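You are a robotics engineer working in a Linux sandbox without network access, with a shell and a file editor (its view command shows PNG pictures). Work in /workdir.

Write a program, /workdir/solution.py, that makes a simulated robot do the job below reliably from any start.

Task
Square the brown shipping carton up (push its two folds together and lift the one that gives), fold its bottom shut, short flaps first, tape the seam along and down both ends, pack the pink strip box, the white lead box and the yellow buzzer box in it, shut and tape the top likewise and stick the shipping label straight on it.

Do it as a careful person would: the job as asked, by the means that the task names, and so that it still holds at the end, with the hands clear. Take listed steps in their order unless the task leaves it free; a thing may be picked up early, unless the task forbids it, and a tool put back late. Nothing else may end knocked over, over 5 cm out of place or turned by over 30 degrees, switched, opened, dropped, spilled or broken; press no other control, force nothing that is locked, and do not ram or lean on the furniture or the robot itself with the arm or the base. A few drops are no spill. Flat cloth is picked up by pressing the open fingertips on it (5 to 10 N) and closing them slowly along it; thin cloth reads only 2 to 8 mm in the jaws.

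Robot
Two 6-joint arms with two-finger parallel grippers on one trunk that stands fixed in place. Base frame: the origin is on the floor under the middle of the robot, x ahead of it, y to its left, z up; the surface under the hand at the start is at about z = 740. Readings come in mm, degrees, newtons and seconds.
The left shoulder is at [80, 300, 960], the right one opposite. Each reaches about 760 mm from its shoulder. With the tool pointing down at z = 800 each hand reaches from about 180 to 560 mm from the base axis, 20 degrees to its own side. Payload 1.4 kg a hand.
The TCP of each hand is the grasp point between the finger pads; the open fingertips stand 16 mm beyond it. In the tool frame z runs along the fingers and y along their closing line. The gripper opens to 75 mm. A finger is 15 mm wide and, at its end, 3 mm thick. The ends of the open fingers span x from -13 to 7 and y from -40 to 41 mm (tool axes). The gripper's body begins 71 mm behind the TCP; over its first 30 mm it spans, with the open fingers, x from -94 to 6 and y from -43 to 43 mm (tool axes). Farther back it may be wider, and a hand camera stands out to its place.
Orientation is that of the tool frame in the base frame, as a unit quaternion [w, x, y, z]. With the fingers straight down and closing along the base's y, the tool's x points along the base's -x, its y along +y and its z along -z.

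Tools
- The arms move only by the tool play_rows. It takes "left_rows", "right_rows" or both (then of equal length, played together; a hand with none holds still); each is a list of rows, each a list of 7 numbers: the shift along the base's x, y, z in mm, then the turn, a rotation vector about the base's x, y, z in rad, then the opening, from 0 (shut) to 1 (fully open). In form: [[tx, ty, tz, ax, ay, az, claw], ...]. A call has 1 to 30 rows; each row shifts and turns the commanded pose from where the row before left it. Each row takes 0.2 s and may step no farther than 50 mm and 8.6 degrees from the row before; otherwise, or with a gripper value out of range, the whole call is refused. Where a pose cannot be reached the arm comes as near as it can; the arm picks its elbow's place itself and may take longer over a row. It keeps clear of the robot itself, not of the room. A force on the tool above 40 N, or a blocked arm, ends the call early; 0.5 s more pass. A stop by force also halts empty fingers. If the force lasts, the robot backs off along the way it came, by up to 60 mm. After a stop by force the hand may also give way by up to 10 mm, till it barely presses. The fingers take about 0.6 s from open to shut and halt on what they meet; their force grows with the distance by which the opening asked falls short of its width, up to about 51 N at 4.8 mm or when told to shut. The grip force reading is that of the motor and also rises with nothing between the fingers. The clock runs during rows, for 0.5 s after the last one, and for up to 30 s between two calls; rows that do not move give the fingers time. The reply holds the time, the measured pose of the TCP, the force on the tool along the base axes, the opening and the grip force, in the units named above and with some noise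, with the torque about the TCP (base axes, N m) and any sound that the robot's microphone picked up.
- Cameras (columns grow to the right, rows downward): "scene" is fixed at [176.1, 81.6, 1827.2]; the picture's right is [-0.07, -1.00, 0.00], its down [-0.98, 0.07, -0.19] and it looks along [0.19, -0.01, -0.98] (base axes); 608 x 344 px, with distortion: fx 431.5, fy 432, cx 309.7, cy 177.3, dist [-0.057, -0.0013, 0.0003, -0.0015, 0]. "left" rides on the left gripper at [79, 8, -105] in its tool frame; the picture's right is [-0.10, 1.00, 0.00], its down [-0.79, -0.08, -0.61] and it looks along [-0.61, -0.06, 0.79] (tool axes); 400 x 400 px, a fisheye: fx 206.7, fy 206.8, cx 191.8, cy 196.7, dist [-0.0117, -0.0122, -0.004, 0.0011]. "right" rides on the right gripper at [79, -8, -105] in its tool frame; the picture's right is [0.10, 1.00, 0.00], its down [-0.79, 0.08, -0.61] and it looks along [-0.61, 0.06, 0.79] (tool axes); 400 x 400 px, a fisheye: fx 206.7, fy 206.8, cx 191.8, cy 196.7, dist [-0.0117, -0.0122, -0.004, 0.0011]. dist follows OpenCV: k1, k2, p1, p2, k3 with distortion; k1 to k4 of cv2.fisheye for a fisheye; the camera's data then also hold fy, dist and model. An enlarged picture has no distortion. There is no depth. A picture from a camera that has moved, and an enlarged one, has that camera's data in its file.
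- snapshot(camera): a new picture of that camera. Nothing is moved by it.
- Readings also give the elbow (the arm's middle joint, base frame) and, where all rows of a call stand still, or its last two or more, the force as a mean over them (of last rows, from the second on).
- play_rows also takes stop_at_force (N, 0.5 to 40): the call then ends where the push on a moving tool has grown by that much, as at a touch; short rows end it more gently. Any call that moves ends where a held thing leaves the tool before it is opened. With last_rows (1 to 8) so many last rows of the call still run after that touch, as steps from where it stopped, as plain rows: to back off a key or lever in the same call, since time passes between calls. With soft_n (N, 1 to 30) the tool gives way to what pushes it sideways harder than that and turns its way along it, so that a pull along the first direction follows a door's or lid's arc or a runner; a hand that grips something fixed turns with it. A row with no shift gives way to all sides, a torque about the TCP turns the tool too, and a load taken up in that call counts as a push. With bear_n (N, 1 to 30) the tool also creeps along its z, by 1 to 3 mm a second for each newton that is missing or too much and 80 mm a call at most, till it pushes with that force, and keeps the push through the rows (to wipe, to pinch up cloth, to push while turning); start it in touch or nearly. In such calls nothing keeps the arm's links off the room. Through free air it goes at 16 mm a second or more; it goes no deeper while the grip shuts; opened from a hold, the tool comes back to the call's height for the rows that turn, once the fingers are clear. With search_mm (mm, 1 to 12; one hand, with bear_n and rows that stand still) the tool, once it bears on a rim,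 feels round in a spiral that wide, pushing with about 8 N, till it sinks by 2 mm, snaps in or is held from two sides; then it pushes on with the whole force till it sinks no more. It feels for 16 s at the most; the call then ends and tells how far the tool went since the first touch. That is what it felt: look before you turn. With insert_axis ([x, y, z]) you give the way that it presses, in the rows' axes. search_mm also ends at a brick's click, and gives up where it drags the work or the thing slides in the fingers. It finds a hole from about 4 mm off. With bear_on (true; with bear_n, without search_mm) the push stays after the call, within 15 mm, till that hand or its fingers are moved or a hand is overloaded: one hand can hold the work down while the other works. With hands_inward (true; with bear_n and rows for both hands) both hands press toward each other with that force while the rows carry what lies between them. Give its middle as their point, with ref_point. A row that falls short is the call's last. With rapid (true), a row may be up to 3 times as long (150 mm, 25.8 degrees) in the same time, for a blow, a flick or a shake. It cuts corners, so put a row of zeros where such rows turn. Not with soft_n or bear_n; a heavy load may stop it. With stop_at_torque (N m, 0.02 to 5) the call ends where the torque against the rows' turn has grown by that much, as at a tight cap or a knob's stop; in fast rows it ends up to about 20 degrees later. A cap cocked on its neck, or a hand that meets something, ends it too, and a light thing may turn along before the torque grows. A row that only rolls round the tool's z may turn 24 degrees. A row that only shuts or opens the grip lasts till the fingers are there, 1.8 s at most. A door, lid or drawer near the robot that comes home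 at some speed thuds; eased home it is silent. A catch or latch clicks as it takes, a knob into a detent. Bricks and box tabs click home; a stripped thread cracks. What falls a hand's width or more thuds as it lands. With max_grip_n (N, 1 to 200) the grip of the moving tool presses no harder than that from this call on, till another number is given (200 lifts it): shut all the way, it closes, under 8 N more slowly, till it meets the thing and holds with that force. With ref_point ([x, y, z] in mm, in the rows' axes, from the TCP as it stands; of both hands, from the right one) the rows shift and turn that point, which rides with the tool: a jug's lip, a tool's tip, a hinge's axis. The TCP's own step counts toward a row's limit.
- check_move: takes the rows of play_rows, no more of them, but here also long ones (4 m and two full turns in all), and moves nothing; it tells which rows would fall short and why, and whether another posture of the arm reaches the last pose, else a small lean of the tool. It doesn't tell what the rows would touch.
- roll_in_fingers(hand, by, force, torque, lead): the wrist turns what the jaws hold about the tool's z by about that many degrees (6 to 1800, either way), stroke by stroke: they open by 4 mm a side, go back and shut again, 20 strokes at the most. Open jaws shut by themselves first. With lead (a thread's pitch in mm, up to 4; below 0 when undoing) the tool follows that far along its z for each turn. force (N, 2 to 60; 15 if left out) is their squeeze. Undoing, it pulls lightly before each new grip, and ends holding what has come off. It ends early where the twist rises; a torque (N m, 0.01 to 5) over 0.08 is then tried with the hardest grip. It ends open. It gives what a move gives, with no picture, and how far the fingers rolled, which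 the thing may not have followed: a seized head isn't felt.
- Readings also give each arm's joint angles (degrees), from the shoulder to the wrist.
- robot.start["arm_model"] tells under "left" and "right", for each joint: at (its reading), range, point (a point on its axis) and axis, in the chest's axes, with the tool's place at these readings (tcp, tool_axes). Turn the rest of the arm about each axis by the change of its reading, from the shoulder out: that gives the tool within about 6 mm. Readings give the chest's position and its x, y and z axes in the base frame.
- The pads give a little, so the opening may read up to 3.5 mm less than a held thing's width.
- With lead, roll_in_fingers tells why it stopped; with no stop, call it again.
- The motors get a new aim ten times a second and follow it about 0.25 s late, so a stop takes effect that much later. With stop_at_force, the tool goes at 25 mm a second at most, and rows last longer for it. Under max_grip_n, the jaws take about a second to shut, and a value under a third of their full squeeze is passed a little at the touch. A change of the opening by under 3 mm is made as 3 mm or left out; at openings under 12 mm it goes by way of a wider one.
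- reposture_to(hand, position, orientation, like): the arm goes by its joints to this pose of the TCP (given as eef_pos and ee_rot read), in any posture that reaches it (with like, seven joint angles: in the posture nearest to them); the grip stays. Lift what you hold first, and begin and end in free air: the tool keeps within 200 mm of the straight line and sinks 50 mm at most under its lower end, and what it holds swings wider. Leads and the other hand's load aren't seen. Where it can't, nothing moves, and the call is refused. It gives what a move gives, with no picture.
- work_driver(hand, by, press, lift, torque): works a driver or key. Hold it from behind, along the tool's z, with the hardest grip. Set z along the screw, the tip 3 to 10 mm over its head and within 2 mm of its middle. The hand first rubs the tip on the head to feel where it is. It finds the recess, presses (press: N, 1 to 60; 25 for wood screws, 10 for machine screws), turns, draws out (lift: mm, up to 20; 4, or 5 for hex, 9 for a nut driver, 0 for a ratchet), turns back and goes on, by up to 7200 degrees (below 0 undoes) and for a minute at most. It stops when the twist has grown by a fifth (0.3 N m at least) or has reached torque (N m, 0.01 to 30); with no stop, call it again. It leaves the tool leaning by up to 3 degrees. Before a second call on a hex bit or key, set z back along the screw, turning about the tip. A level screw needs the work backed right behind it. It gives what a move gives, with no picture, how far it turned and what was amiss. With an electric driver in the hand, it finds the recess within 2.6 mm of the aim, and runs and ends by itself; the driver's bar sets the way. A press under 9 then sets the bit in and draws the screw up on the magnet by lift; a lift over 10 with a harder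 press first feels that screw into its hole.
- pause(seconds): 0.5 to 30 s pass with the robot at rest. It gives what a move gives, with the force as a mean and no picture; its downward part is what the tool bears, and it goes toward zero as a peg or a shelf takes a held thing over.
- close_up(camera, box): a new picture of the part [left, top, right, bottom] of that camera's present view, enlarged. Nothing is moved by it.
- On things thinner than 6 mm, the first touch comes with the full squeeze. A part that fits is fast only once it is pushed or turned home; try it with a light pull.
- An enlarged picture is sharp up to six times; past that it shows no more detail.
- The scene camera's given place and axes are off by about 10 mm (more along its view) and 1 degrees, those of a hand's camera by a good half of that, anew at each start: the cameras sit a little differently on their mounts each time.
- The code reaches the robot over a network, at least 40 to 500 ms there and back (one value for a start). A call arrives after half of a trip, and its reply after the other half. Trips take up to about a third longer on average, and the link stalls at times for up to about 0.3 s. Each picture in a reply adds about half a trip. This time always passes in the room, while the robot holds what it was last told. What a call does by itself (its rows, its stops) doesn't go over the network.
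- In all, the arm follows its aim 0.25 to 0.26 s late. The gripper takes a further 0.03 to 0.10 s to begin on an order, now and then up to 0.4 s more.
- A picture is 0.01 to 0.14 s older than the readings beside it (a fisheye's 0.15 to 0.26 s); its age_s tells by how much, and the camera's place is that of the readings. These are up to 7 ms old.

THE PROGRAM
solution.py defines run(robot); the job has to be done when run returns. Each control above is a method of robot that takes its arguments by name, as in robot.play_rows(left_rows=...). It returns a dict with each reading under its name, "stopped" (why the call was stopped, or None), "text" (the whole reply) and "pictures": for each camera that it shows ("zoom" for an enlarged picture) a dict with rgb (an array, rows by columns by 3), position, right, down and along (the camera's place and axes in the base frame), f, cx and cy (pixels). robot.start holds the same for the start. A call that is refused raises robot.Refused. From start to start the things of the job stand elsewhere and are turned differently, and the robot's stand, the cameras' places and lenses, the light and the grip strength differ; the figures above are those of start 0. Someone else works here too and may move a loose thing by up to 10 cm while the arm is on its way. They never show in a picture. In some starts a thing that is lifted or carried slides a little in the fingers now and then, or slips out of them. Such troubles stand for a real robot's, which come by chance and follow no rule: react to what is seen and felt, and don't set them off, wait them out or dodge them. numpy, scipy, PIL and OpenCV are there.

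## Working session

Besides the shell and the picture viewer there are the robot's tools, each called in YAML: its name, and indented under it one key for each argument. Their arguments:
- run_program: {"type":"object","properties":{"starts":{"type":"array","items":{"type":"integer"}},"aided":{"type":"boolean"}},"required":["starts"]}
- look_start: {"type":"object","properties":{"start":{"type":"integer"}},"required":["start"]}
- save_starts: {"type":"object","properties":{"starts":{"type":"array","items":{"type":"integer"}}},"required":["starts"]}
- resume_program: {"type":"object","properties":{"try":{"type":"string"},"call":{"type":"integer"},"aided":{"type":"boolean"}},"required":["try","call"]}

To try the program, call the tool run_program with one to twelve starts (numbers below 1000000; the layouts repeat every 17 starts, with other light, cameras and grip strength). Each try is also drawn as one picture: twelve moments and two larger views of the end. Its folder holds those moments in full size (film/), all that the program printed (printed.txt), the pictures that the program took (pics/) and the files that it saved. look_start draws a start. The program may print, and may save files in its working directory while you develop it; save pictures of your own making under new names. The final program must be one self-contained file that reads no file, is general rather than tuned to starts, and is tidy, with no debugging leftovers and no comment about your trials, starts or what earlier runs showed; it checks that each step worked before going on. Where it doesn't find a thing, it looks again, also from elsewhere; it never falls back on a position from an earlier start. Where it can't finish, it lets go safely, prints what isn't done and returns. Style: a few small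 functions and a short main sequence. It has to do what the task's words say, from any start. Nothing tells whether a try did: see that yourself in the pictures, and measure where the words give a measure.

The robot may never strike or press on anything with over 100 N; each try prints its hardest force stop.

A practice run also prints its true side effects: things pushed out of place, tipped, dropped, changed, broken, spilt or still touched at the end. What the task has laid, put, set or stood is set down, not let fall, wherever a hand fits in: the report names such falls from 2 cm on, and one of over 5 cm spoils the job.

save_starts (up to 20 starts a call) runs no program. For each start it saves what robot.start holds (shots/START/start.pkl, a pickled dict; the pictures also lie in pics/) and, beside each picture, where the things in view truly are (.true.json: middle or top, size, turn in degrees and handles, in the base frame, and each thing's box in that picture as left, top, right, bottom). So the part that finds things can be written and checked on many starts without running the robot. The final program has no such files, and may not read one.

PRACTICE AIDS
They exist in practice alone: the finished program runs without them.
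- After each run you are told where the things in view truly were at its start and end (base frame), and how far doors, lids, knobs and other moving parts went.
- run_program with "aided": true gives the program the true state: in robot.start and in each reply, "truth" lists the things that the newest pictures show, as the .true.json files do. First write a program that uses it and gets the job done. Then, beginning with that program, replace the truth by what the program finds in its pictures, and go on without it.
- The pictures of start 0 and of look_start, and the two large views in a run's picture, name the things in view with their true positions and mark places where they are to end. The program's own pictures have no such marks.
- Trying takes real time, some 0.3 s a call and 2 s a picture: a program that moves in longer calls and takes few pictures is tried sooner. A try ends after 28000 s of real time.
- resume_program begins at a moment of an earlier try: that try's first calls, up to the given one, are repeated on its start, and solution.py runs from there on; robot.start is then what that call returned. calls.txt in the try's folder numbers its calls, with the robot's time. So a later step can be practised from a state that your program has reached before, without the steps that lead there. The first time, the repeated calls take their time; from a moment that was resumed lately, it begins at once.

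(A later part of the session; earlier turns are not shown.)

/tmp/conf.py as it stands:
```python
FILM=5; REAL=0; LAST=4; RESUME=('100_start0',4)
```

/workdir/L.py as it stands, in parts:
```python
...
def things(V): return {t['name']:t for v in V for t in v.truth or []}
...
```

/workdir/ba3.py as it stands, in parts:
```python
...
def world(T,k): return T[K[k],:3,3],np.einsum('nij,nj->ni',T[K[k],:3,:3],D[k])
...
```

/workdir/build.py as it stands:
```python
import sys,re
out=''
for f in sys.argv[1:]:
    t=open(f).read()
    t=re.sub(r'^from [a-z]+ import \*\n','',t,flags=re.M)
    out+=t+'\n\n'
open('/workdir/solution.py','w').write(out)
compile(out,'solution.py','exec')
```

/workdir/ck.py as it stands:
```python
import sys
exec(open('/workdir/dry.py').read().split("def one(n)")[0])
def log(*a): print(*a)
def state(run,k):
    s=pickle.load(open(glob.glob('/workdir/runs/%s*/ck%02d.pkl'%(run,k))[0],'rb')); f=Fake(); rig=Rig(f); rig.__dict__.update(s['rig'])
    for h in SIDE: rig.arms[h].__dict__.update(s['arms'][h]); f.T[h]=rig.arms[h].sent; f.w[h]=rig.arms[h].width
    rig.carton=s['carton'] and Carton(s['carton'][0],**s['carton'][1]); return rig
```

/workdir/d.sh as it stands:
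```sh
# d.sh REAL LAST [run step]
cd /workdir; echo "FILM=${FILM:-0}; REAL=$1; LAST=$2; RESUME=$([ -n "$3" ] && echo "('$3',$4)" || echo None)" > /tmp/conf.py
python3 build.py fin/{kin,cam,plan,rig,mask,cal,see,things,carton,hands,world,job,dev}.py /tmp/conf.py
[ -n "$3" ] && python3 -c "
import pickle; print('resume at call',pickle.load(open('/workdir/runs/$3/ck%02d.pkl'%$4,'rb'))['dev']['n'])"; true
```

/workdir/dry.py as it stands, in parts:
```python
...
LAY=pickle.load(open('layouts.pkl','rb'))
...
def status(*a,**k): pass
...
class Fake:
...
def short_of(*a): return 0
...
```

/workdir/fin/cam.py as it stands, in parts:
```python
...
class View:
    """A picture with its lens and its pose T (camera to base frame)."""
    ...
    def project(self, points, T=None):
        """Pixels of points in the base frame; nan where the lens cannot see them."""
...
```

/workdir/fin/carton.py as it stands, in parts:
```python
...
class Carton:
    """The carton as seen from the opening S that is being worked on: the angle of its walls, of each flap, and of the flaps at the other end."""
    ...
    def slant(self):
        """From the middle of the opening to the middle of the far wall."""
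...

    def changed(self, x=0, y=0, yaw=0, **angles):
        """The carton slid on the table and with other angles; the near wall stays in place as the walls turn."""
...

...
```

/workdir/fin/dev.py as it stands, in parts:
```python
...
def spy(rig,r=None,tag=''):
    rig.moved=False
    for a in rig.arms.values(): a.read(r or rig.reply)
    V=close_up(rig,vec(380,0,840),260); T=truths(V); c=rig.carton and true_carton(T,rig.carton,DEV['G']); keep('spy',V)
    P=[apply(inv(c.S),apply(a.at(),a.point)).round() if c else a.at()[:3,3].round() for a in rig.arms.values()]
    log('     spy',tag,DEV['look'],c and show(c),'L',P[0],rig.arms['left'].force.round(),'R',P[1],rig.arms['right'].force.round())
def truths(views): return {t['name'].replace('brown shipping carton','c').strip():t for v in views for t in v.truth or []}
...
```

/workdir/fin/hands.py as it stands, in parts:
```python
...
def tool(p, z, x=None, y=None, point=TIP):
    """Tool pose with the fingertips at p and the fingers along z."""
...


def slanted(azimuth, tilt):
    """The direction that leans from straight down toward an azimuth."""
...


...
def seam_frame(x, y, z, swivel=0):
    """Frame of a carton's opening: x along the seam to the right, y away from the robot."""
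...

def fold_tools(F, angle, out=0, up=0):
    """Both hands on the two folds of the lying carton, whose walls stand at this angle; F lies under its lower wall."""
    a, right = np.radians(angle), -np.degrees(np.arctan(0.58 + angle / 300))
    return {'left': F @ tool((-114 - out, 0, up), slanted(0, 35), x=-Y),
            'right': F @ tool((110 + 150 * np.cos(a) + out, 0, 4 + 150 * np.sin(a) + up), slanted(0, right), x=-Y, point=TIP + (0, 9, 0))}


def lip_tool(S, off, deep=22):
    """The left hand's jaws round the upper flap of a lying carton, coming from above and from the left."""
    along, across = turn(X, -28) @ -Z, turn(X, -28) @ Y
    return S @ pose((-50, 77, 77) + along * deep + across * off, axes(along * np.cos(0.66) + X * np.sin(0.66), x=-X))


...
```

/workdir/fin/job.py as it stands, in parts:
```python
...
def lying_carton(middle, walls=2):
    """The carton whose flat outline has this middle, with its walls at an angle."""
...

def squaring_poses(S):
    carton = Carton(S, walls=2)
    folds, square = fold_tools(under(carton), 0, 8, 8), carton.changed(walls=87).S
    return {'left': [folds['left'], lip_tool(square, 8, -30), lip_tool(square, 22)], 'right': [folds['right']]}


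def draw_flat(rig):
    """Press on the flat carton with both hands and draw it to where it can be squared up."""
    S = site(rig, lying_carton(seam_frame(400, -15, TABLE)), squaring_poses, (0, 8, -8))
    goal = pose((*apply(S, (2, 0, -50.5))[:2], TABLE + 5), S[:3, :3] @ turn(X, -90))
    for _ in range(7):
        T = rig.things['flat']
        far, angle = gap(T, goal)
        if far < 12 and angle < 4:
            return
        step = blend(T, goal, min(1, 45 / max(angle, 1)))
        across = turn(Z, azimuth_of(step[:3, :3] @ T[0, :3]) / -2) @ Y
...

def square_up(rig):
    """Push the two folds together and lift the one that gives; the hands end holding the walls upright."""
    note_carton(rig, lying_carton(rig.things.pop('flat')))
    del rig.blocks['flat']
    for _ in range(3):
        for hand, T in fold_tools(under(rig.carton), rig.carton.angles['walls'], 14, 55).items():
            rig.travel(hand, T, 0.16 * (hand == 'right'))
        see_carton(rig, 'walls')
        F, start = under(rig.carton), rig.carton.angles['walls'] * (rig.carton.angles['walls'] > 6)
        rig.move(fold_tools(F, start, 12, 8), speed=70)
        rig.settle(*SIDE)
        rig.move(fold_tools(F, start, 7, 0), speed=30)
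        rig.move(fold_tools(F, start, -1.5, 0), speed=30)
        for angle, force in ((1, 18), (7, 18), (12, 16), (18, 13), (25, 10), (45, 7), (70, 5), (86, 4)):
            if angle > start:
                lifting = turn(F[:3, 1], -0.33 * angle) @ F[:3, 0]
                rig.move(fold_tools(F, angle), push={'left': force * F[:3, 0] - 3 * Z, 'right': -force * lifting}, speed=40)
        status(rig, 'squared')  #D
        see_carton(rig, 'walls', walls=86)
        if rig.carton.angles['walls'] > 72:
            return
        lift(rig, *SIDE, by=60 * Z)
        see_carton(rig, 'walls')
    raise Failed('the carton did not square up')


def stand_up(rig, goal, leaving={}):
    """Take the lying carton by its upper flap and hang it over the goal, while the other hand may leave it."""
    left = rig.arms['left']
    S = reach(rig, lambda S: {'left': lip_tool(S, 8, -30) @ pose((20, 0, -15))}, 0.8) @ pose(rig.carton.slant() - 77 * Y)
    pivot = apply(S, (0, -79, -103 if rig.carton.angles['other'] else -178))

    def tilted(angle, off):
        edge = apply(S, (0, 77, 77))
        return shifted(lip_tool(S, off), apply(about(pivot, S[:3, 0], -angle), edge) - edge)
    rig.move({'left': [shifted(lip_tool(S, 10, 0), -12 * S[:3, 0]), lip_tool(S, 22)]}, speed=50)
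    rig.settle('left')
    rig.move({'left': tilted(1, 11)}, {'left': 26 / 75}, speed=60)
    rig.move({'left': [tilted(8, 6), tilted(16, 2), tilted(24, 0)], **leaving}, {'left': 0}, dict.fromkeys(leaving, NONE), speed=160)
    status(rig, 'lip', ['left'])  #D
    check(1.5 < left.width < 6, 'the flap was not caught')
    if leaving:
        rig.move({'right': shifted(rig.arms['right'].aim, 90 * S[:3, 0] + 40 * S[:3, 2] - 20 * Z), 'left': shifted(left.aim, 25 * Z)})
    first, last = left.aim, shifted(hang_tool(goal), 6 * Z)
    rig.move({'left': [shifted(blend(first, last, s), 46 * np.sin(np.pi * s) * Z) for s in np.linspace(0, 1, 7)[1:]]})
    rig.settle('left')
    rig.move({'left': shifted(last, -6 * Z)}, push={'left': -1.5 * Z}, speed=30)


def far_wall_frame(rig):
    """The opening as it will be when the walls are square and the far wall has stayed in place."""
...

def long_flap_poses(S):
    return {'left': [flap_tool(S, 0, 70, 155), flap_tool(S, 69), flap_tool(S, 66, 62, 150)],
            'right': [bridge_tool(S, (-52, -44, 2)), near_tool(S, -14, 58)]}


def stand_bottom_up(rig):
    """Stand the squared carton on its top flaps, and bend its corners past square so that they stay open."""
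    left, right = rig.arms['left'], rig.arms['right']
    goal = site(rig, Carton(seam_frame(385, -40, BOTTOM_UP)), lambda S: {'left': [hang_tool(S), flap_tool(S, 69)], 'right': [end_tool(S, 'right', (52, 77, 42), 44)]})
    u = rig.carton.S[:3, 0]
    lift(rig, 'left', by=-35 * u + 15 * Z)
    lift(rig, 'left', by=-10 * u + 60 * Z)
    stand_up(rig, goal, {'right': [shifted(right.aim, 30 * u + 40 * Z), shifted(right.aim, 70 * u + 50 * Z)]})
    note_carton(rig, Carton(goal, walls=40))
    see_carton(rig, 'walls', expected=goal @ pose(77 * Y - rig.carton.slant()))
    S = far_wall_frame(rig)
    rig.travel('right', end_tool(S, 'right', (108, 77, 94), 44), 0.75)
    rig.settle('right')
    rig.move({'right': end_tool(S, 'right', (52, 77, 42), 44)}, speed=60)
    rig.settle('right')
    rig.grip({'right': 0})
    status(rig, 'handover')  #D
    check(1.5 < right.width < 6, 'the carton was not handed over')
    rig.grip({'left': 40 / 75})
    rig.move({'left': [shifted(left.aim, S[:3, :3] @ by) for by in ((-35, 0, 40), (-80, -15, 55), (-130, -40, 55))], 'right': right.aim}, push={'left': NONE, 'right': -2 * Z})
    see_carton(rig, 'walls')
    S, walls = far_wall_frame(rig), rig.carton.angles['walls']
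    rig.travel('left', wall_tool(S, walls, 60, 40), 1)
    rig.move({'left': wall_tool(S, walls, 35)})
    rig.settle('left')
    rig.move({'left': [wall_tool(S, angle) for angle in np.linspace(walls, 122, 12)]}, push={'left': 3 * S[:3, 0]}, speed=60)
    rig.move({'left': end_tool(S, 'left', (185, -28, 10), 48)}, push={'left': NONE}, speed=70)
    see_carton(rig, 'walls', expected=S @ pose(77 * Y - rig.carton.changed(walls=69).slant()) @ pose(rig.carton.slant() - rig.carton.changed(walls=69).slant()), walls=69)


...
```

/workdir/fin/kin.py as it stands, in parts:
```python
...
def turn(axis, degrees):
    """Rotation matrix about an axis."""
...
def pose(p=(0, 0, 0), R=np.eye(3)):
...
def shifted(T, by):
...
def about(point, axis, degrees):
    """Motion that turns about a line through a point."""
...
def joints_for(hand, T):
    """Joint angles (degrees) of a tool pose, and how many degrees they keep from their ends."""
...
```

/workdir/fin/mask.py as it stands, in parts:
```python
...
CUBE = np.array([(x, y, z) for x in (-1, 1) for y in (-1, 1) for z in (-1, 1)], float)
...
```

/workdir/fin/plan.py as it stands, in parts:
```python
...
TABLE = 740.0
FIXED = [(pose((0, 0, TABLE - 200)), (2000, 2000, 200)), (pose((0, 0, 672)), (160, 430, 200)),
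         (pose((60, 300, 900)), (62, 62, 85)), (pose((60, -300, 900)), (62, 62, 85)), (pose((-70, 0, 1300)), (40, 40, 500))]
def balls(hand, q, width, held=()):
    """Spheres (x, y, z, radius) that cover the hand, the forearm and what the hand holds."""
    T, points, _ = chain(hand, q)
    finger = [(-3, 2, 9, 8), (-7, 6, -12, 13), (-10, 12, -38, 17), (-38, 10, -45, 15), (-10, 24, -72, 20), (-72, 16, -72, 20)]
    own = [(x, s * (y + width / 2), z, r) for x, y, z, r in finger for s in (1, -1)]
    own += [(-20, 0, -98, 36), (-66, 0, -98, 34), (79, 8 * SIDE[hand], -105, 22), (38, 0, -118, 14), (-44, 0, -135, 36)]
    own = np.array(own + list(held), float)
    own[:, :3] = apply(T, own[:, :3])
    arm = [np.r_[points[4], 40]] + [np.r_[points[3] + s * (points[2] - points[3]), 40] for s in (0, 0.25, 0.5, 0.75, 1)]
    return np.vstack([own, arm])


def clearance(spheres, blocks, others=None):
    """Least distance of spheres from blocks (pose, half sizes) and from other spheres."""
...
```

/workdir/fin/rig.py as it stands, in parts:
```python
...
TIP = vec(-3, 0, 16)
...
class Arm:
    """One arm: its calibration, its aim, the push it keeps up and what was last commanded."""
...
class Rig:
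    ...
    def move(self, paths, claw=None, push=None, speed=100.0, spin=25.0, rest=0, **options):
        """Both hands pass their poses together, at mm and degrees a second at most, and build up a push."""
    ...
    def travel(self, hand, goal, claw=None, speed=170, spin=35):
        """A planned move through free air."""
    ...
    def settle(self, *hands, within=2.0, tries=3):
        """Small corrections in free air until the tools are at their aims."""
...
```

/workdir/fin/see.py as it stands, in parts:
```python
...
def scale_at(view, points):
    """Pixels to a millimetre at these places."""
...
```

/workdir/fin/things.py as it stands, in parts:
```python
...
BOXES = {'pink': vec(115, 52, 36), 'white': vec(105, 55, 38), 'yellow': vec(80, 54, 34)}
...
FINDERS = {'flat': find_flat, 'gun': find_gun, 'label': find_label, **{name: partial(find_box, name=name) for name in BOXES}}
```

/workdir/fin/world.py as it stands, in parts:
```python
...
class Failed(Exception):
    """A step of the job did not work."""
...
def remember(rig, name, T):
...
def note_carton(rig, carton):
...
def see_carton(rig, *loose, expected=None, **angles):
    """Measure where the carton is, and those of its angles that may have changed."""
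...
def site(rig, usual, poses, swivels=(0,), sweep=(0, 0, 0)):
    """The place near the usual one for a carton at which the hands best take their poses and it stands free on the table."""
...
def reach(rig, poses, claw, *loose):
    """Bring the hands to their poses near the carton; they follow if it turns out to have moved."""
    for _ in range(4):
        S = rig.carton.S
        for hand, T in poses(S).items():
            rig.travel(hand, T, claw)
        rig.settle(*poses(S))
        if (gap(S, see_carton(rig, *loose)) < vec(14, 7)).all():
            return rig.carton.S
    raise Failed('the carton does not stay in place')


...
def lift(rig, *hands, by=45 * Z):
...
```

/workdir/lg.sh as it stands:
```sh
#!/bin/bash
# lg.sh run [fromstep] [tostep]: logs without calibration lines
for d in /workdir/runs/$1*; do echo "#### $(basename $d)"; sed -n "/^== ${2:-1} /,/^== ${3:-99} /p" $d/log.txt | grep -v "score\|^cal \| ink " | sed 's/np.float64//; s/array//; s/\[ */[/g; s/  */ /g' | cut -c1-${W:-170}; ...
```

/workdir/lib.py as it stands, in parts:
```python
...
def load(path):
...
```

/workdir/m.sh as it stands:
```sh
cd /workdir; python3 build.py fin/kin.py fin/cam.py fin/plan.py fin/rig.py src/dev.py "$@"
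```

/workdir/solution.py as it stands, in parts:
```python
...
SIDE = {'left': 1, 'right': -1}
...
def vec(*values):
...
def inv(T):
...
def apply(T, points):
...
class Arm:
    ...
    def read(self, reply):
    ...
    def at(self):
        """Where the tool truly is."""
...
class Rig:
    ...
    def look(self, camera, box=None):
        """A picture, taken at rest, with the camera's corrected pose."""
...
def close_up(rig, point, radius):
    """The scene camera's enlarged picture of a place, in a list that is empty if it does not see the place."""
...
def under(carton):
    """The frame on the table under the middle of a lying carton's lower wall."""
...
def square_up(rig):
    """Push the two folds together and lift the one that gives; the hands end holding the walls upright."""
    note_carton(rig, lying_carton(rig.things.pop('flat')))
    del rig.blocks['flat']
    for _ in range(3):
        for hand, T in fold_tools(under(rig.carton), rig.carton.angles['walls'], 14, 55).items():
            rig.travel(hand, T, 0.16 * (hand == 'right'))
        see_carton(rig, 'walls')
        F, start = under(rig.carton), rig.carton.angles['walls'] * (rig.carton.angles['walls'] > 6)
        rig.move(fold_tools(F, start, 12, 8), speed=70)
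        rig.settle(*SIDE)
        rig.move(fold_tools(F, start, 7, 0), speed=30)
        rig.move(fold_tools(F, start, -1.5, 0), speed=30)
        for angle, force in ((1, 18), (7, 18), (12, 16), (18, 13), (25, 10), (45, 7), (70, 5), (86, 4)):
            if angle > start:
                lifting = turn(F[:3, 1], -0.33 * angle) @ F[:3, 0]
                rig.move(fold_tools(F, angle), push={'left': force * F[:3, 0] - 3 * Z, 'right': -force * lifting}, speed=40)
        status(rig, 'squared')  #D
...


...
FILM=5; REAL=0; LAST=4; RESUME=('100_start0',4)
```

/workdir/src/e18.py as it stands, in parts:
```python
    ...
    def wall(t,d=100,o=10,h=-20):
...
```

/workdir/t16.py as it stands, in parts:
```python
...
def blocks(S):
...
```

View /workdir/pics/m.png

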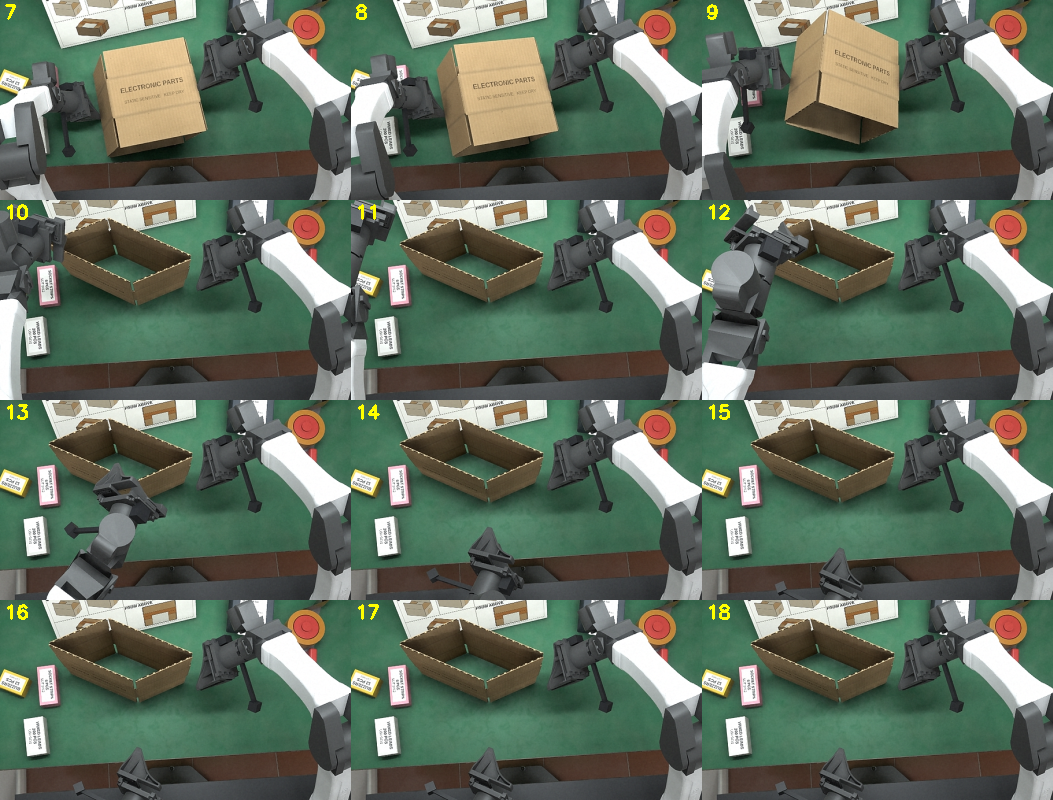

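```bash
cd /workdir; python3 - <<'EOF'
s=open('fin/dev.py').read()
s=s.replace("""    V=close_up(rig,vec(380,0,840),260); T=truths(V);""","""    V=close_up(rig,vec(380,0,840),260)+[rig.look(h) for h in SIDE if h[0] in SPY]; T=truths(V);""")
s=s.replace("P=[apply(inv(c.S),apply(a.at(),a.point)).round()","P=[apply(inv(under(c) if abs(c.S[2,1])>0.7 else c.S),apply(a.at(),a.point)).round()")
open('fin/dev.py','w').write(s)
s=open('d.sh').read()
s=s.replace('echo "FILM=','echo "SPY=\'$SPY\'; FILM=')
open('d.sh','w').write(s)
EOF
SPY=lr FILM=5 bash d.sh 0 3 100_start7 3; sed -i 's/for _ in range(3):\n        for hand, T in fold_tools/X/' solution.py; python3 - <<'EOF'
s=open('/workdir/solution.py').read()
s=s.replace("for _ in range(3):\n        for hand, T in fold_tools","for _ in range(1):\n        for hand, T in fold_tools")
open('/workdir/solution.py','w').write(s)
EOF
```

```text
resume at call 183
```

resume_program:
  try: "100_start7"
  call: 183
  aided: true

```text
start 7: the program ran to its end; ended at 332 s after 100 calls; force stops 0; side effects: none; picture: runs/102_start7/film.png
truly, at the start (base frame, mm): brown shipping carton middle [300.0, 84.0, 742.0], turned -70.0 degrees; pink strip box middle [428.0, 331.0, 758.0], turned -49.0 degrees; brown shipping carton inside top [259.0, 68.0, 818.0], turned -70.0 degrees; white lead box middle [260.0, 283.0, 759.0], turned -154.0 degrees; yellow buzzer box middle [570.0, -63.0, 757.0], turned -151.0 degrees; shipping label middle [524.0, -335.0, 815.0], turned -85.0 degrees; brown shipping carton left top flap middle [368.0, 146.0, 748.0], turned to 0.0 degrees (shut 90.0, open 0.0); brown shipping carton left wall middle [288.0, 116.0, 748.0], turned to 2.0 degrees (shut 90.0, open 0.0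); brown shipping carton front top flap middle [384.0, 114.0, 742.0], turned to 0.0 degrees (shut 90.0, open 0.0); red tape gun middle [381.0, -492.0, 769.0], turned 3.0 degrees; brown shipping carton left bottom flap middle [209.0, 87.0, 748.0], turned to 0.0 degrees (shut 90.0, open 0.0); brown shipping carton front bottom flap middle [217.0, 53.0, 742.0], turned to 0.0 degrees (shut 90.0, open 0.0); brown shipping carton back top flap middle [436.0, -26.0, 751.0], turned to 0.0 degrees (shut 90.0, open 0.0); brown shipping carton back wall middle [353.0, -57.0, 751.0], turned to 178.0 degrees (shut 90.0, open 0.0); label feeder middle [550.0, -333.0, 777.0], turned -85.0 degrees; brown shipping carton back bottom flap middle [269.0, -88.0, 751.0], turned to 0.0 degrees (shut 90.0, open 0.0)
truly, at the end (base frame, mm): brown shipping carton middle [331.0, 24.0, 742.0], turned -81.0 degrees; pink strip box middle [426.0, 400.0, 758.0], turned -1.0 degrees; brown shipping carton inside top [287.0, 18.0, 818.0], turned -81.0 degrees; white lead box middle [261.0, 397.0, 759.0], turned 179.0 degrees; yellow buzzer box middle [564.0, 398.0, 757.0], turned -100.0 degrees; shipping label middle [524.0, -335.0, 815.0], turned -85.0 degrees; brown shipping carton left wall middle [326.0, 59.0, 748.0], turned to 2.0 degrees (shut 90.0, open 0.0); brown shipping carton left bottom flap middle [242.0, 46.0, 748.0], turned to 0.0 degrees (shut 90.0, open 0.0); brown shipping carton left top flap middle [410.0, 72.0, 748.0], turned to 0.0 degrees (shut 90.0, open 0.0); brown shipping carton front bottom flap middle [243.0, 11.0, 742.0], turned to 0.2 degrees (shut 90.0, open 0.0); brown shipping carton front top flap middle [419.0, 38.0, 742.0], turned to 0.0 degrees (shut 90.0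, open 0.0); brown shipping carton back wall middle [354.0, -124.0, 751.0], turned to 178.0 degrees (shut 90.0, open 0.0); brown shipping carton back bottom flap middle [266.0, -137.0, 751.0], turned to 0.0 degrees (shut 90.0, open 0.0); brown shipping carton back top flap middle [442.0, -110.0, 751.0], turned to 0.0 degrees (shut 90.0, open 0.0); label feeder middle [550.0, -333.0, 777.0], turned -85.0 degrees; leaflet middle [737.0, -23.0, 873.0], turned -91.0 degrees
truly, parts that move: brown shipping carton left top flap turns from 90 (shut) to 0 (open) degrees: 0 at the start, 0 to 0 on the way, 0 at the end; brown shipping carton left wall turns from 90 (shut) to 0 (open) degrees: 2 at the start, 2 to 2 on the way, 2 at the end; brown shipping carton front top flap turns from 90 (shut) to 0 (open) degrees: 0 at the start, 0 to 0.1 on the way, 0 at the end; brown shipping carton left bottom flap turns from 90 (shut) to 0 (open) degrees: 0 at the start, 0 to 0 on the way, 0 at the end; brown shipping carton front bottom flap turns from 90 (shut) to 0 (open) degrees: 0 at the start, 0 to 0.2 on the way, 0.2 at the end; brown shipping carton back top flap turns from 90 (shut) to 0 (open) degrees: 0 at the start, 0 to 0 on the way, 0 at the end; brown shipping carton back wall turns from 90 (shut) to 0 (open) degrees: 178 at the start, 178 to 178 on the way, 178 at the end; brown shipping carton back bottom flap turns from 90 (shut) to 0 (open) degrees: 0 at the start, 0 to 0 on the way, 0 at the end
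```

```bash
cd /workdir; ./lg.sh 102 3 | sed 's/n=-*0 f=-*0 l=-*0 r=-*0//'
```

```text
#### 102_start7
== 3 square_up call 183 t266
 spy 9 [286.5 -52.1 746.3] yaw 9.5 tip 0 w=2  L [-90. 18. 46.] [3. -1. -2.] R [173. -29. 69.] [-0. -0. -2.]
 spy 10 [286.5 -52.1 746.3] yaw 9.5 tip 0 w=2  L [-134. -2. 53.] [3. 1. -1.] R [172. -28. 69.] [0. 0. -2.]
 spy 11 [286.5 -52.1 746.2] yaw 9.5 tip 0 w=2  L [-130. -1. 55.] [2. -0. -1.] R [266. -0. 59.] [-4. -1. -1.]
 spy 12 [286.6 -52.1 746.2] yaw 9.5 tip 0 w=2  L [-130. -1. 55.] [3. 0. -2.] R [285. 3. 60.] [-5. -0. 1.]
 #13 t279 slr [286.5 -52.2 746.3] yaw 9.5 tip 0 w=2  legs [0. 0. -0. 0.] | guess off [0.1 1.3] -0
 spy 14 [286.6 -52.1 746.2] yaw 9.5 tip 0 w=2  L [-130. -7. 6.] [0. 2. 2.] R [279. -2. 18.] [-3. -1. 8.]
 spy 15 [286.5 -52.1 746.2] yaw 9.5 tip 0 w=2  L [-125. 5. 9.] [-1. 2. -1.] R [279. -2. 19.] [-6. -2. 14.]
 spy 16 [286.5 -52.1 746.2] yaw 9.5 tip 0 w=2  L [-126. -1. 8.] [2. 0. -2.] R [279. -1. 19.] [-6. -2. 17.]
 spy 17 [286.5 -52.1 746.2] yaw 9.5 tip 0 w=2  L [-126. -1. 8.] [1. 1. -2.] R [279. -2. 18.] [-4. -2. 19.]
 spy 18 [286.5 -52.1 746.2] yaw 9.5 tip 0 w=2  L [-126. -3. 2.] [-2. 7. 9.] R [278. -2. 18.] [-5. -4. 16.]
 spy 19 [286.5 -52.1 746.2] yaw 9.5 tip 0 w=2  L [-125. -3. 2.] [-6. 10. 11.] R [276. 1. 16.] [-2. -6. 10.]
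 spy 20 [288.2 -59.6 746.2] yaw 8.7 tip 0 w=2  L [-80. 12. 31.] [-3. 1. 1.] R [191. -12. 44.] [-0. -0. 1.]
 spy 21 [288.2 -59.6 746.2] yaw 8.7 tip 0 w=2  L [-78. 12. 32.] [-2. 1. 2.] R [188. -18. 52.] [-0. 0. -2.]
 spy 22 [288.2 -59.6 746.2] yaw 8.7 tip 0 w=2  L [-79. 12. 31.] [-2. 0. 1.] R [189. -14. 62.] [-0. -0. -2.]
 spy 23 [288.2 -59.6 746.2] yaw 8.7 tip 0 w=2  L [-84. 13. 27.] [-2. -1. 2.] R [194. -11. 69.] [-1. 0. -3.]
 spy 24 [288.2 -59.6 746.2] yaw 8.7 tip 0 w=2  L [-93. 11. 19.] [-1. -0. 2.] R [200. -7. 79.] [0. 0. -3.]
 spy 25 [288.2 -59.6 746.2] yaw 8.7 tip 0 w=2  L [-98. 12. 15.] [-0. -1. 3.] R [194. -5. 102.] [0. -1. -2.]
 spy 26 [288.2 -59.6 746.2] yaw 8.7 tip 0 w=2  L [-101. 11. 12.] [0. -1. 2.] R [189. -2. 115.] [1. -0. -2.]
 spy 27 [288.2 -59.5 746.3] yaw 8.7 tip 0 w=2  L [-104. 10. 10.] [1. -0. 1.] R [166. -2. 129.] [5. -2. -1.]
 spy 28 [288.1 -59.4 746.4] yaw 8.7 tip 0 w=2  L [-105. 10. 10.] [0. -2. 3.] R [147. -2. 143.] [-0. -1. -3.]
 spy 29 [288.1 -58.7 746.4] yaw 8.9 tip 0 w=2  L [-104. 10. 10.] [-1. -3. 4.] R [117. -5. 145.] [4. -0. -0.]
 spy 30 [288. -58.6 746.4] yaw 8.8 tip 0 w=2  L [-105. 11. 10.] [-1. -2. 3.] R [111. -5. 147.] [4. 0. -0.]
 squared t323 l at [315.8 138.1 761.7] err [15.2 -13.2 8.6] 4.9deg F [-0.6 -2. 2.8] w 0.0
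 squared t323 r at [337.8 -98.2 898.5] err [-5.9 7.8 -1.4] 2.4deg F [4.4 0.2 -0.4] w 11.9
 #31 t326 slr [288.1 -58.5 746.4] yaw 8.9 tip 0 w=2  legs [0. 0. -0. 0.] | guess off [-13.1 75.3] 1
 spy 32 [287.6 -57.4 746.4] yaw 9.1 tip 0 w=2  L [-118. 3. 63.] [1. -2. -2.] R [114. -0. 213.] [-1. 1. -1.]
 #33 t331 slr [287.6 -57.4 746.4] yaw 9.1 tip 0 w=2  legs [0. 0. -0. 0.] | guess off [0.6 -1.7] -0
FAILED the carton did not square up call 283
```

```bash
cd /workdir; H=300 python3 lk.py 102 16 19 20
```

```text
(no output)
```

View /workdir/pics/m.png

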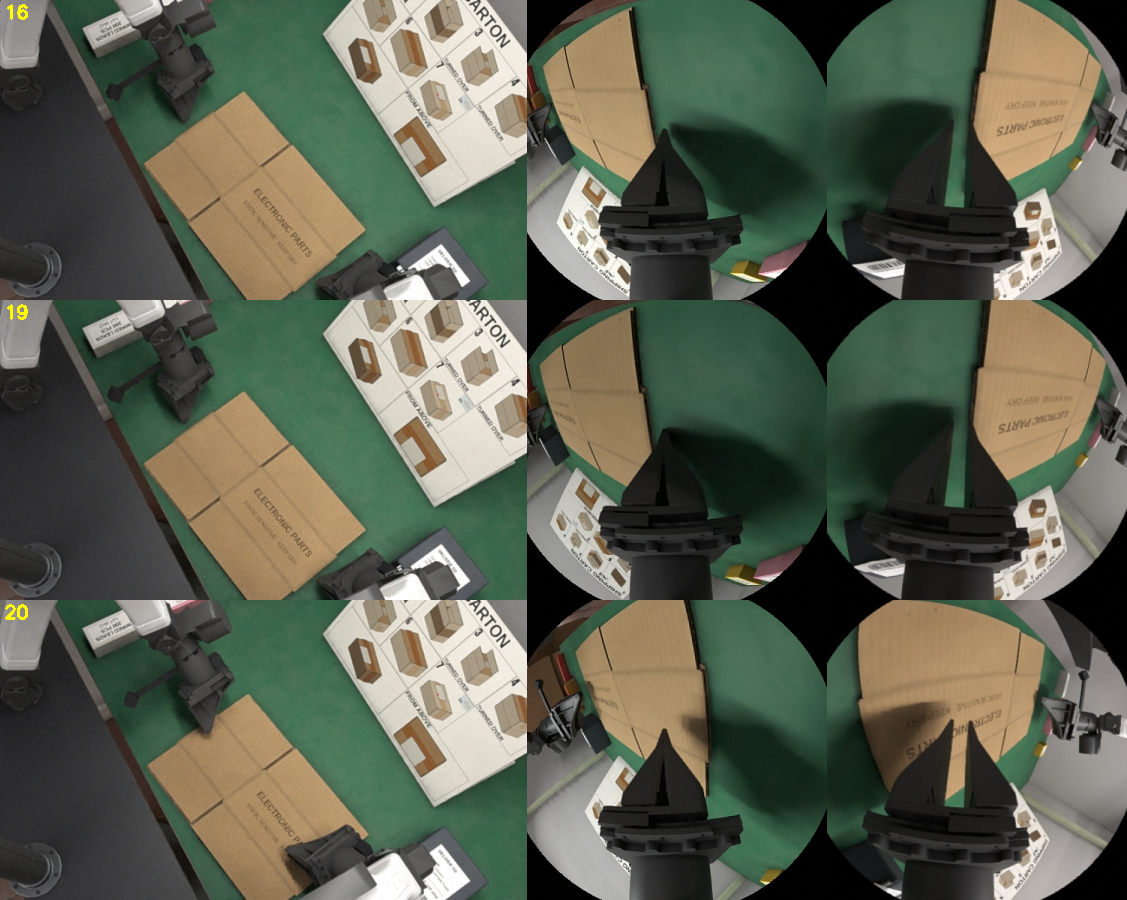

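```bash
cd /workdir; cat >> L.py <<'EOF'
def look(run,n):
    s=pickle.load(open(glob.glob('/workdir/runs/%s*/looks/%03d_*'%(run,n))[0],'rb')); V=[]
    for d in s['views']:
        v=View.__new__(View); v.__dict__.update(d); v.arms={}
        for h,a in d['arms'].items(): v.arms[h]=Arm.__new__(Arm); v.arms[h].__dict__.update(a)
        V.append(v)
    s['views']=V; return s
EOF
cat > q2.py <<'EOF'
exec(open('L.py').read())
ims=[]
for run,n,h,cam in (('100_start0',5,'left','scene'),('100_start0',6,'right','scene'),('100_start0',6,'left','scene'),('102',20,'left','right'),('102',20,'right','left'),('102',20,'left','left'),('100_start0',7,'left','left'),('102',16,'right','right')):
    v=next(v for v in look(run,n)['views'] if v.camera==cam); a=v.arms[h]; T=a.at(); k=4
    im=cv2.resize((255*(v.rgb/255.)**0.55).astype(np.uint8),None,fx=k,fy=k,interpolation=cv2.INTER_CUBIC)
    P=v.project(apply(T,CUBE*(51,66,25)+(-43,0,-85)))*k+k/2
    for i in range(8):
        for j in (1,2,4):
            if i&j and np.isfinite(P[[i,i-j]]).all(): cv2.line(im,tuple(P[i].astype(int)),tuple(P[i-j].astype(int)),(255,0,0),1,cv2.LINE_AA)
    c=v.project(apply(T,(-30,0,-70)))*k; r=int(min(130*scale_at(v,T[:3,3])*k,520))
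    ims.append(cv2.resize(cv2.getRectSubPix(im,(2*r,2*r),tuple(map(float,c))),(330,330),interpolation=cv2.INTER_AREA))
cv2.imwrite('pics/m.png',np.vstack([np.hstack(ims[:4]),np.hstack(ims[4:])])[...,::-1])
EOF
python3 q2.py
```

```text
(no output)
```

View /workdir/pics/m.png

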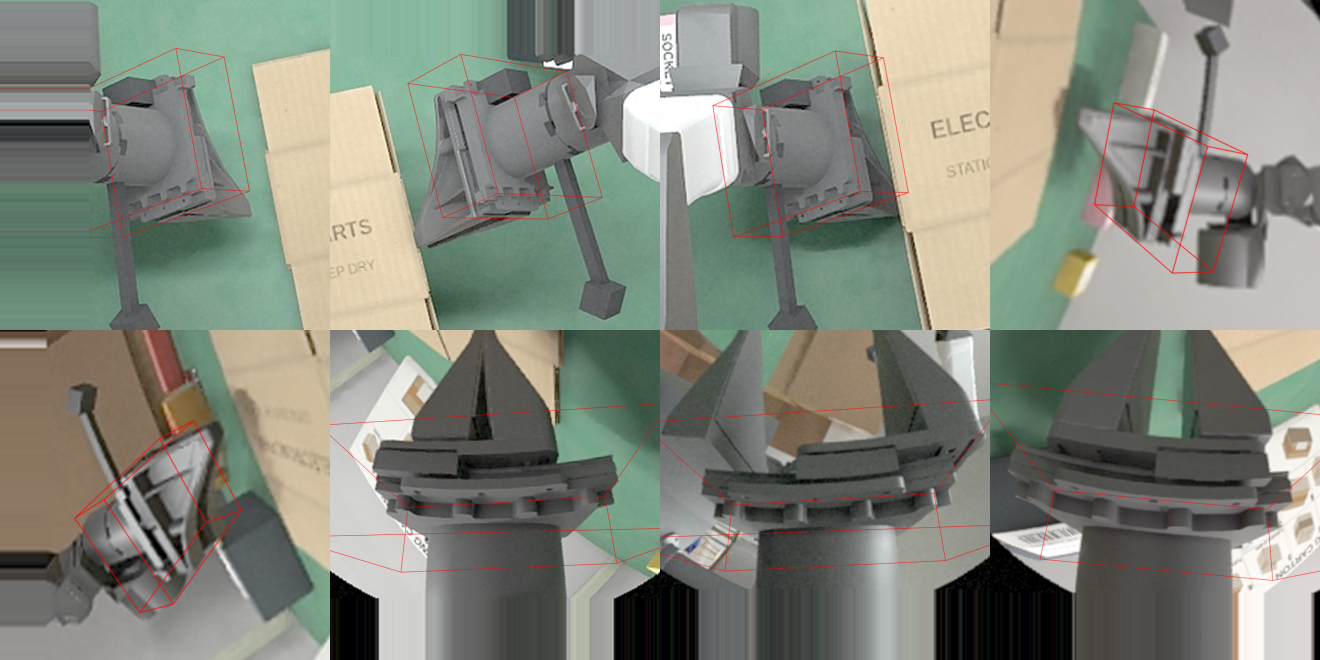

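```bash
cd /workdir; python3 - <<'EOF'
s=open('fin/plan.py').read()
s=s.replace("""    own = [(x, s * (y + width / 2), z, r) for x, y, z, r in finger for s in (1, -1)]
    own += [(-20, 0, -98, 36), (-66, 0, -98, 34), (79, 8 * SIDE[hand], -105, 22), (38, 0, -118, 14), (-44, 0, -135, 36)]""",
"""    own = [(x, s * (y + width / 2), z, r) for x, y, z, r in finger for s in (1, -1)]
    own += [(x, y, -86, 21) for x in (-9, -44, -79) for y in (-28, 28)]
    own += [(79, 8 * SIDE[hand], -105, 22), (38, 0, -118, 14), (-44, 0, -130, 38), (-85, 0, -125, 26)]""")
open('fin/plan.py','w').write(s)
s=open('fin/hands.py').read()
a=s.index('def fold_tools'); b=s.index('def lip_tool')
s=s[:a]+'''def fold_jaws(angle):
    """The opening of the jaws that take the rising fold between them."""
    return np.interp(angle, (25, 70), (26, 12))


def fold_tools(F, angle, out=(0, 0), up=0):
    """Both hands on the two folds of the lying carton, whose walls stand at this angle; F lies under its lower wall."""
    fold = vec(110 + out[1], -25, 4 + up) + turn(Y, -angle) @ (150, 0, 0)
    right = tool(fold, slanted(0, -38), x=-Y, point=TIP + (0, fold_jaws(angle) / 2 + 2, 0))
    return {'left': F @ tool((-115 - out[0], -25, 2 + up), slanted(0, 35), x=-Y), 'right': F @ about(fold, right[:3, 1], -12) @ right}


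'''+s[b:]
open('fin/hands.py','w').write(s)
s=open('fin/job.py').read()
a=s.index('def squaring_poses'); b=s.index('def draw_flat')
s=s[:a]+'''def lip_hover(S):
    return lip_tool(S, 8, -28) @ pose((16, 0, -12))


def squaring_poses(S):
    carton = Carton(S, walls=2)
    folds, square = fold_tools(under(carton), 0, (10, 14)), carton.changed(walls=87).S
    return {'left': [folds['left'], lip_hover(square), lip_tool(square, 22)], 'right': [folds['right']]}


'''+s[b:]
a=s.index('def square_up'); b=s.index('def stand_up')
s=s[:a]+'''def push_folds(rig):
    """Stand a left finger behind one fold, push the other against it and lift that one as it gives."""
    left, right = rig.arms['left'], rig.arms['right']
    start = rig.carton.angles['walls'] * (rig.carton.angles['walls'] > 6)
    reach(rig, lambda S: fold_tools(under(rig.carton), start, (12, 14), 50), {'left': 0, 'right': fold_jaws(start) / 75}, 'walls')
    F, u = under(rig.carton), rig.carton.S[:3, 0]
    rig.move(fold_tools(F, start, (7, 13), 14), speed=70)
    rig.settle(*SIDE)
    rig.move(fold_tools(F, start, (6, 12)), push={'left': -4 * Z}, speed=30)
    rig.settle('right', within=1.5)
    F = shifted(F, u * (apply(inv(F) @ left.at(), TIP)[0] + 115))
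    rig.move(fold_tools(F, start, (0, -4)), push={'left': 3 * u - 5 * Z, 'right': -3 * u}, speed=25)
    status(rig, 'touch')  #D
    for angle, force in ((1, 18), (7, 18), (12, 16), (18, 13), (25, 10), (45, 7), (70, 5), (86, 4)):
        if angle > start:
            pushes = {'left': force * u - 5 * Z, 'right': -force * turn(F[:3, 1], -0.33 * angle) @ u}
            rig.move(fold_tools(F, angle), {'right': fold_jaws(angle) / 75}, pushes, speed=40)
            if short_of(rig, 'right') > 30:
                break
    status(rig, 'squared')  #D
    rig.move({'left': left.aim, 'right': right.aim}, push={'left': -3 * Z, 'right': -0.5 * u - 4 * Z})
    see_carton(rig, 'walls', walls=86)
    lift(rig, 'left', by=-35 * u + 12 * Z)
    lift(rig, 'left', by=-10 * u + 60 * Z)


def square_up(rig):
    """Square the lying carton; the right hand ends holding its walls upright, the left one before its upper flap."""
    note_carton(rig, lying_carton(rig.things.pop('flat')))
    del rig.blocks['flat']
    for _ in range(4):
        push_folds(rig)
        see_carton(rig, 'walls')
        if rig.carton.angles['walls'] > 70:
            return
        lift(rig, 'right', by=30 * rig.carton.S[:3, 0] + 50 * Z)
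        see_carton(rig, 'walls')
    raise Failed('the carton did not square up')


'''+s[b:]
s=s.replace("""    S = reach(rig, lambda S: {'left': lip_tool(S, 8, -30) @ pose((20, 0, -15))}, 0.8) @ pose(rig.carton.slant() - 77 * Y)
""","""    reach(rig, lambda S: {'left': lip_hover(far_wall_frame(rig))}, 0.8, *(['walls'] if leaving else []))
    S = far_wall_frame(rig)
""")
s=s.replace("""    lift(rig, 'left', by=-35 * u + 15 * Z)
    lift(rig, 'left', by=-10 * u + 60 * Z)
    stand_up""","""    stand_up""")
s=s.replace("""    see_carton(rig, 'walls', expected=S @ pose(77 * Y - rig.carton.changed(walls=69).slant()) @ pose(rig.carton.slant() - rig.carton.changed(walls=69).slant()), walls=69)""",
"""    note_carton(rig, by_far_wall(S, walls=69))
    see_carton(rig, 'walls')""")
s=s.replace("""    note_carton(rig, Carton(goal, walls=40))
    see_carton(rig, 'walls', expected=goal @ pose(77 * Y - rig.carton.slant()))""","""    note_carton(rig, by_far_wall(goal, walls=40))
    see_carton(rig, 'walls')""")
s=s.replace("""def long_flap_poses(S):""","""def by_far_wall(S, **angles):
    \"\"\"The carton whose far wall stands as that of a square carton at S does.\"\"\"
    return Carton(S @ pose(77 * Y - Carton(S, **angles).slant()), **angles)


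def long_flap_poses(S):""")
s=s.replace("""    S = site(rig, lying_carton(seam_frame(400, -15, TABLE)), squaring_poses, (0, 8, -8))""","""    S = site(rig, lying_carton(seam_frame(410, -15, TABLE)), squaring_poses, (0, 8, -8))""")
open('fin/job.py','w').write(s)
s=open('fin/world.py').read()
s=s.replace("""            rig.travel(hand, T, claw)
        rig.settle(*poses(S))""","""            rig.travel(hand, T, claw[hand] if isinstance(claw, dict) else claw)
        rig.settle(*poses(S))""")
open('fin/world.py','w').write(s)
EOF
cat > q3.py <<'EOF'
exec(open('L.py').read())
F=seam_frame(400,0,740); T=fold_tools(F,0)['right']; print(T, apply(T,[(-94,43+0,-71),(6,43,-71),(-3,13,16),(-3,-13,16),(7,16,16),(-13,16,16)]))
EOF
python3 q3.py; cat > dall.sh <<'EOF'
cd /workdir; (python3 dry.py 0 1 2 3 4 5 6 7 8 > /tmp/a.txt &  python3 dry.py 9 10 11 12 13 14 15 16 > /tmp/b.txt; wait); cat /tmp/a.txt /tmp/b.txt | sed 's/np.float64//; s/array//' | cut -c1-110 > /tmp/all.txt
awk '/^####/{printf "\n%s:",$3;next} /^= /{st=$2;next} /^end t/{next} /^(parking|gun stand|label grip)/{if($NF>=9.5)next} /^site/{if($NF>=10 && ($2=="(0," || $2=="(-10,"))next} {printf " [%s] %s;",substr(st,1,8),$0}' /tmp/all.txt; echo
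EOF
bash dall.sh
```

```text
[[  -0.98   -0.      0.21  368.74]
 [   0.13    0.79    0.6  -281.07]
 [  -0.16    0.62   -0.77  746.61]
 [   0.      0.      0.      1.  ]] [[ 445.92 -301.98  843.21]
 [ 348.11 -289.18  826.82]
 [ 375.   -261.58  742.77]
 [ 375.   -282.06  726.76]
 [ 365.22 -257.93  742.98]
 [ 384.78 -260.49  746.25]]

0: [draw_fla] site (-80, -60, 0) worth 6; [tape_sea] site (-30, 20, 0) worth 10; [fold_lon] site (10, -20, -5) worth 10; [tape_sea] site (-20, 20, 0) worth 10;
1: [draw_fla] site (-40, -40, 8) worth 8; [tape_sea] site (-40, 0, 0) worth 10; [fold_lon] site (10, -20, -5) worth 10; [tape_sea] site (-40, 20, 0) worth 10;
2: [stand_bo] site (20, 0, 0) worth 10; [tape_sea] site (-10, 20, 0) worth 1; [tape_sea] UNREACHABLE right [ 549. -575.  838.] (([-32.,  77.,  14.,  74.,  20., -51.]), (-2.230000000000045)); [turn_ove] site (10, 20, 0) worth 9; [fold_lon] site (10, -20, -5) worth 10; [put_gun_] UNREACHABLE right [ 568. -586.  793.] (([-32.,  82.,  14.,  69.,  20., -51.]), (-12.975317087343875)); [stick_la] label grip (0, 30) 8.165689240228275;
3: [stand_bo] site (20, 0, 0) worth 10; [tape_sea] site (-10, 20, 0) worth 1; [turn_ove] site (20, 40, 0) worth 9; [fold_top] UNREACHABLE left [482. 241. 912.] (([ 11.,  48.,  69.,  89., -66., 118.]), (-1.119983262386043)); [fold_lon] site (10, -20, -5) worth 10;
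4: [draw_fla] site (-70, -40, 8) worth 9; [tape_sea] site (-30, 20, 0) worth 10; [fold_lon] site (10, -20, -5) worth 10;
5: [clear_si] parking pink (180, 0, 0, 0) 10 (300, 355, 300) 7; [tape_sea] site (-20, 0, 0) worth 10; [fold_lon] site (10, -20, -5) worth 10;
6: [tape_sea] site (-20, 0, 0) worth 10; [fold_lon] site (10, -20, -5) worth 10;
7: [draw_fla] site (-40, -40, 8) worth 9; [tape_sea] site (-20, 0, 0) worth 10; [fold_lon] site (10, -20, -5) worth 10;
8: [draw_fla] UNREACHABLE left [453. -48. 815.] (([-42.,  79.,  14.,  77.,   0.,  -0.]), (-2.2300000000000004)); [tape_sea] site (-20, 0, 0) worth 10; [fold_lon] site (10, -20, -5) worth 10;
9: [draw_fla] site (-70, -40, 8) worth 9; [fold_lon] site (-30, 0, 0) worth 10; [tape_sea] site (-50, -60, 0) worth 6; [turn_ove] site (-40, 0, 0) worth 10; [fold_lon] site (-30, -60, -10) worth 8; [tape_sea] site (-70, 0, -10) worth 10; [stick_la] site (-30, 0, 0) worth 10;
10: [tape_sea] site (-20, 0, 0) worth 10; [fold_lon] site (10, -20, -5) worth 10;
11: [draw_fla] site (-60, -60, 8) worth 10; [tape_sea] site (-20, 0, 0) worth 10; [fold_lon] site (10, -20, -5) worth 10;
12: [tape_sea] site (-20, 0, 0) worth 10; [fold_lon] site (10, -20, -5) worth 10;
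13: [draw_fla] site (-40, -40, 8) worth 9; [tape_sea] site (-20, 0, 0) worth 10; [fold_lon] site (10, -20, -5) worth 10; [stick_la] label grip (0, 46) 4.752894452272699;
14: [tape_sea] site (-20, 0, 0) worth 10; [fold_lon] site (10, -20, -5) worth 10;
15: [draw_fla] site (-50, -20, 0) worth -2; [stand_bo] UNREACHABLE left [212. 101. 916.] (([-85., -37., 176., -20.,  40.,  53.]), (-0.9533426078227478)); [tape_sea] site (-30, 40, 0) worth 10; [turn_ove] site (-30, 0, 0) worth 10; [fold_lon] site (10, -20, -5) worth 10; [stick_la] site (-20, 0, 0) worth 10; [stick_la] UNREACHABLE right [ 370. -147.  925.] (([  7.,  48.,  70.,  94.,  51., -38.]), (-6.121613062652472)); [withdraw] UNREACHABLE right [ 368. -171.  942.] (([  5.,  40.,  74.,  91.,  46., -34.]), (-2.761325470044426));
16: [draw_fla] UNREACHABLE left [ 356. -133.  819.] (([-56.,  79.,  14.,  78.,  -0.,  -0.]), (-2.230000000000045)); [tape_sea] site (-20, 0, 0) worth 10; [fold_lon] site (10, -20, -5) worth 10;
```

```bash
cd /workdir; sed -i 's/point=TIP + (0, fold_jaws(angle) \/ 2 + 2, 0))/point=TIP - (0, fold_jaws(angle) \/ 2 + 2, 0))/' fin/hands.py; cat >> ck.py <<'EOF'
def setup(n):
    rig=Rig(Fake()); l=LAY[n]; tb=l['table']
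    rig.edge=(tb[:3,3]-tb[:3,1]*tb[1,3])[0]; rig.wall=(tb[:3,3]+tb[:3,0]*(400-tb[0,3]))[1]
    rig.blocks={'wall':(pose((0,rig.wall+500,1000)),(2000,500,1000)),'leaflet':(l['foot']@pose((100,0,130)),vec(100,235,180))}
    for k in FINDERS: remember(rig,k,l[k])
    return rig
def why(rig,poses,width=30):
    B={**{'fix%d'%i:b for i,b in enumerate(FIXED)},**{k:b for k,b in rig.blocks.items() if k not in('carton','flat',*BOXES)}}
    for h,P in poses.items():
        for T in P:
            q,m=joints_for(h,T); s=balls(h,q,width); c={k:clearance(s[4:] if k=='fix0' else s,[b]) for k,b in B.items()}; k=min(c,key=c.get)
            print('  ',h,T[:3,3],q,'m%.0f'%m,k,'%.0f'%c[k])
EOF
cat > q3.py <<'EOF'
exec(open('ck.py').read())
for n in (0,15,7):
    rig=setup(n); why(rig,squaring_poses(lying_carton(seam_frame(410,-15,TABLE)).S))
for n in range(17): rig=setup(n); print(n,end=' '); site(rig, lying_carton(seam_frame(410, -15, TABLE)), squaring_poses, (0, 8, -8))
EOF
python3 q3.py
```

```text
   left [382. 196. 755.] [ -1.  42. 110.  27. -35.  -2.] m53 fix0 14
   left [262. 128. 916.] [-59. -43. 179. -23.  17.  65.] m-4 fix2 -6
   left [312. 108. 905.] [-48. -13. 173. -48.   6.  69.] m2 fix2 -15
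   right [ 379. -209.  765.] [ -3.  34. 125.   8.  38.   6.] m50 gun 6
   left [382. 196. 755.] [ -1.  42. 110.  27. -35.  -2.] m53 fix0 14
   left [262. 128. 916.] [-59. -43. 179. -23.  17.  65.] m-4 fix2 -6
   left [312. 108. 905.] [-48. -13. 173. -48.   6.  69.] m2 fix2 -15
   right [ 379. -209.  765.] [ -3.  34. 125.   8.  38.   6.] m50 label -23
   left [382. 196. 755.] [ -1.  42. 110.  27. -35.  -2.] m53 fix0 14
   left [262. 128. 916.] [-59. -43. 179. -23.  17.  65.] m-4 fix2 -6
   left [312. 108. 905.] [-48. -13. 173. -48.   6.  69.] m2 fix2 -15
   right [ 379. -209.  765.] [ -3.  34. 125.   8.  38.   6.] m50 label 5
0 site (-30, -20, 8) worth 5
1 site (-40, -40, 8) worth 8
2 site (0, -60, 8) worth 10
3 site (0, -60, 8) worth 10
4 site (-60, -60, 8) worth 10
5 site (0, -60, 8) worth 10
6 site (0, -60, 8) worth 10
7 site (-40, -40, 8) worth 9
8 site (0, -60, 8) worth 10
9 site (-70, -60, 8) worth 10
10 site (0, -60, 8) worth 10
11 site (-60, -60, 8) worth 10
12 site (0, -60, 8) worth 10
13 site (-10, -60, 8) worth 10
14 site (0, -60, 8) worth 10
15 site (-50, -20, 0) worth -2
16 site (-10, -60, 8) worth 10
```

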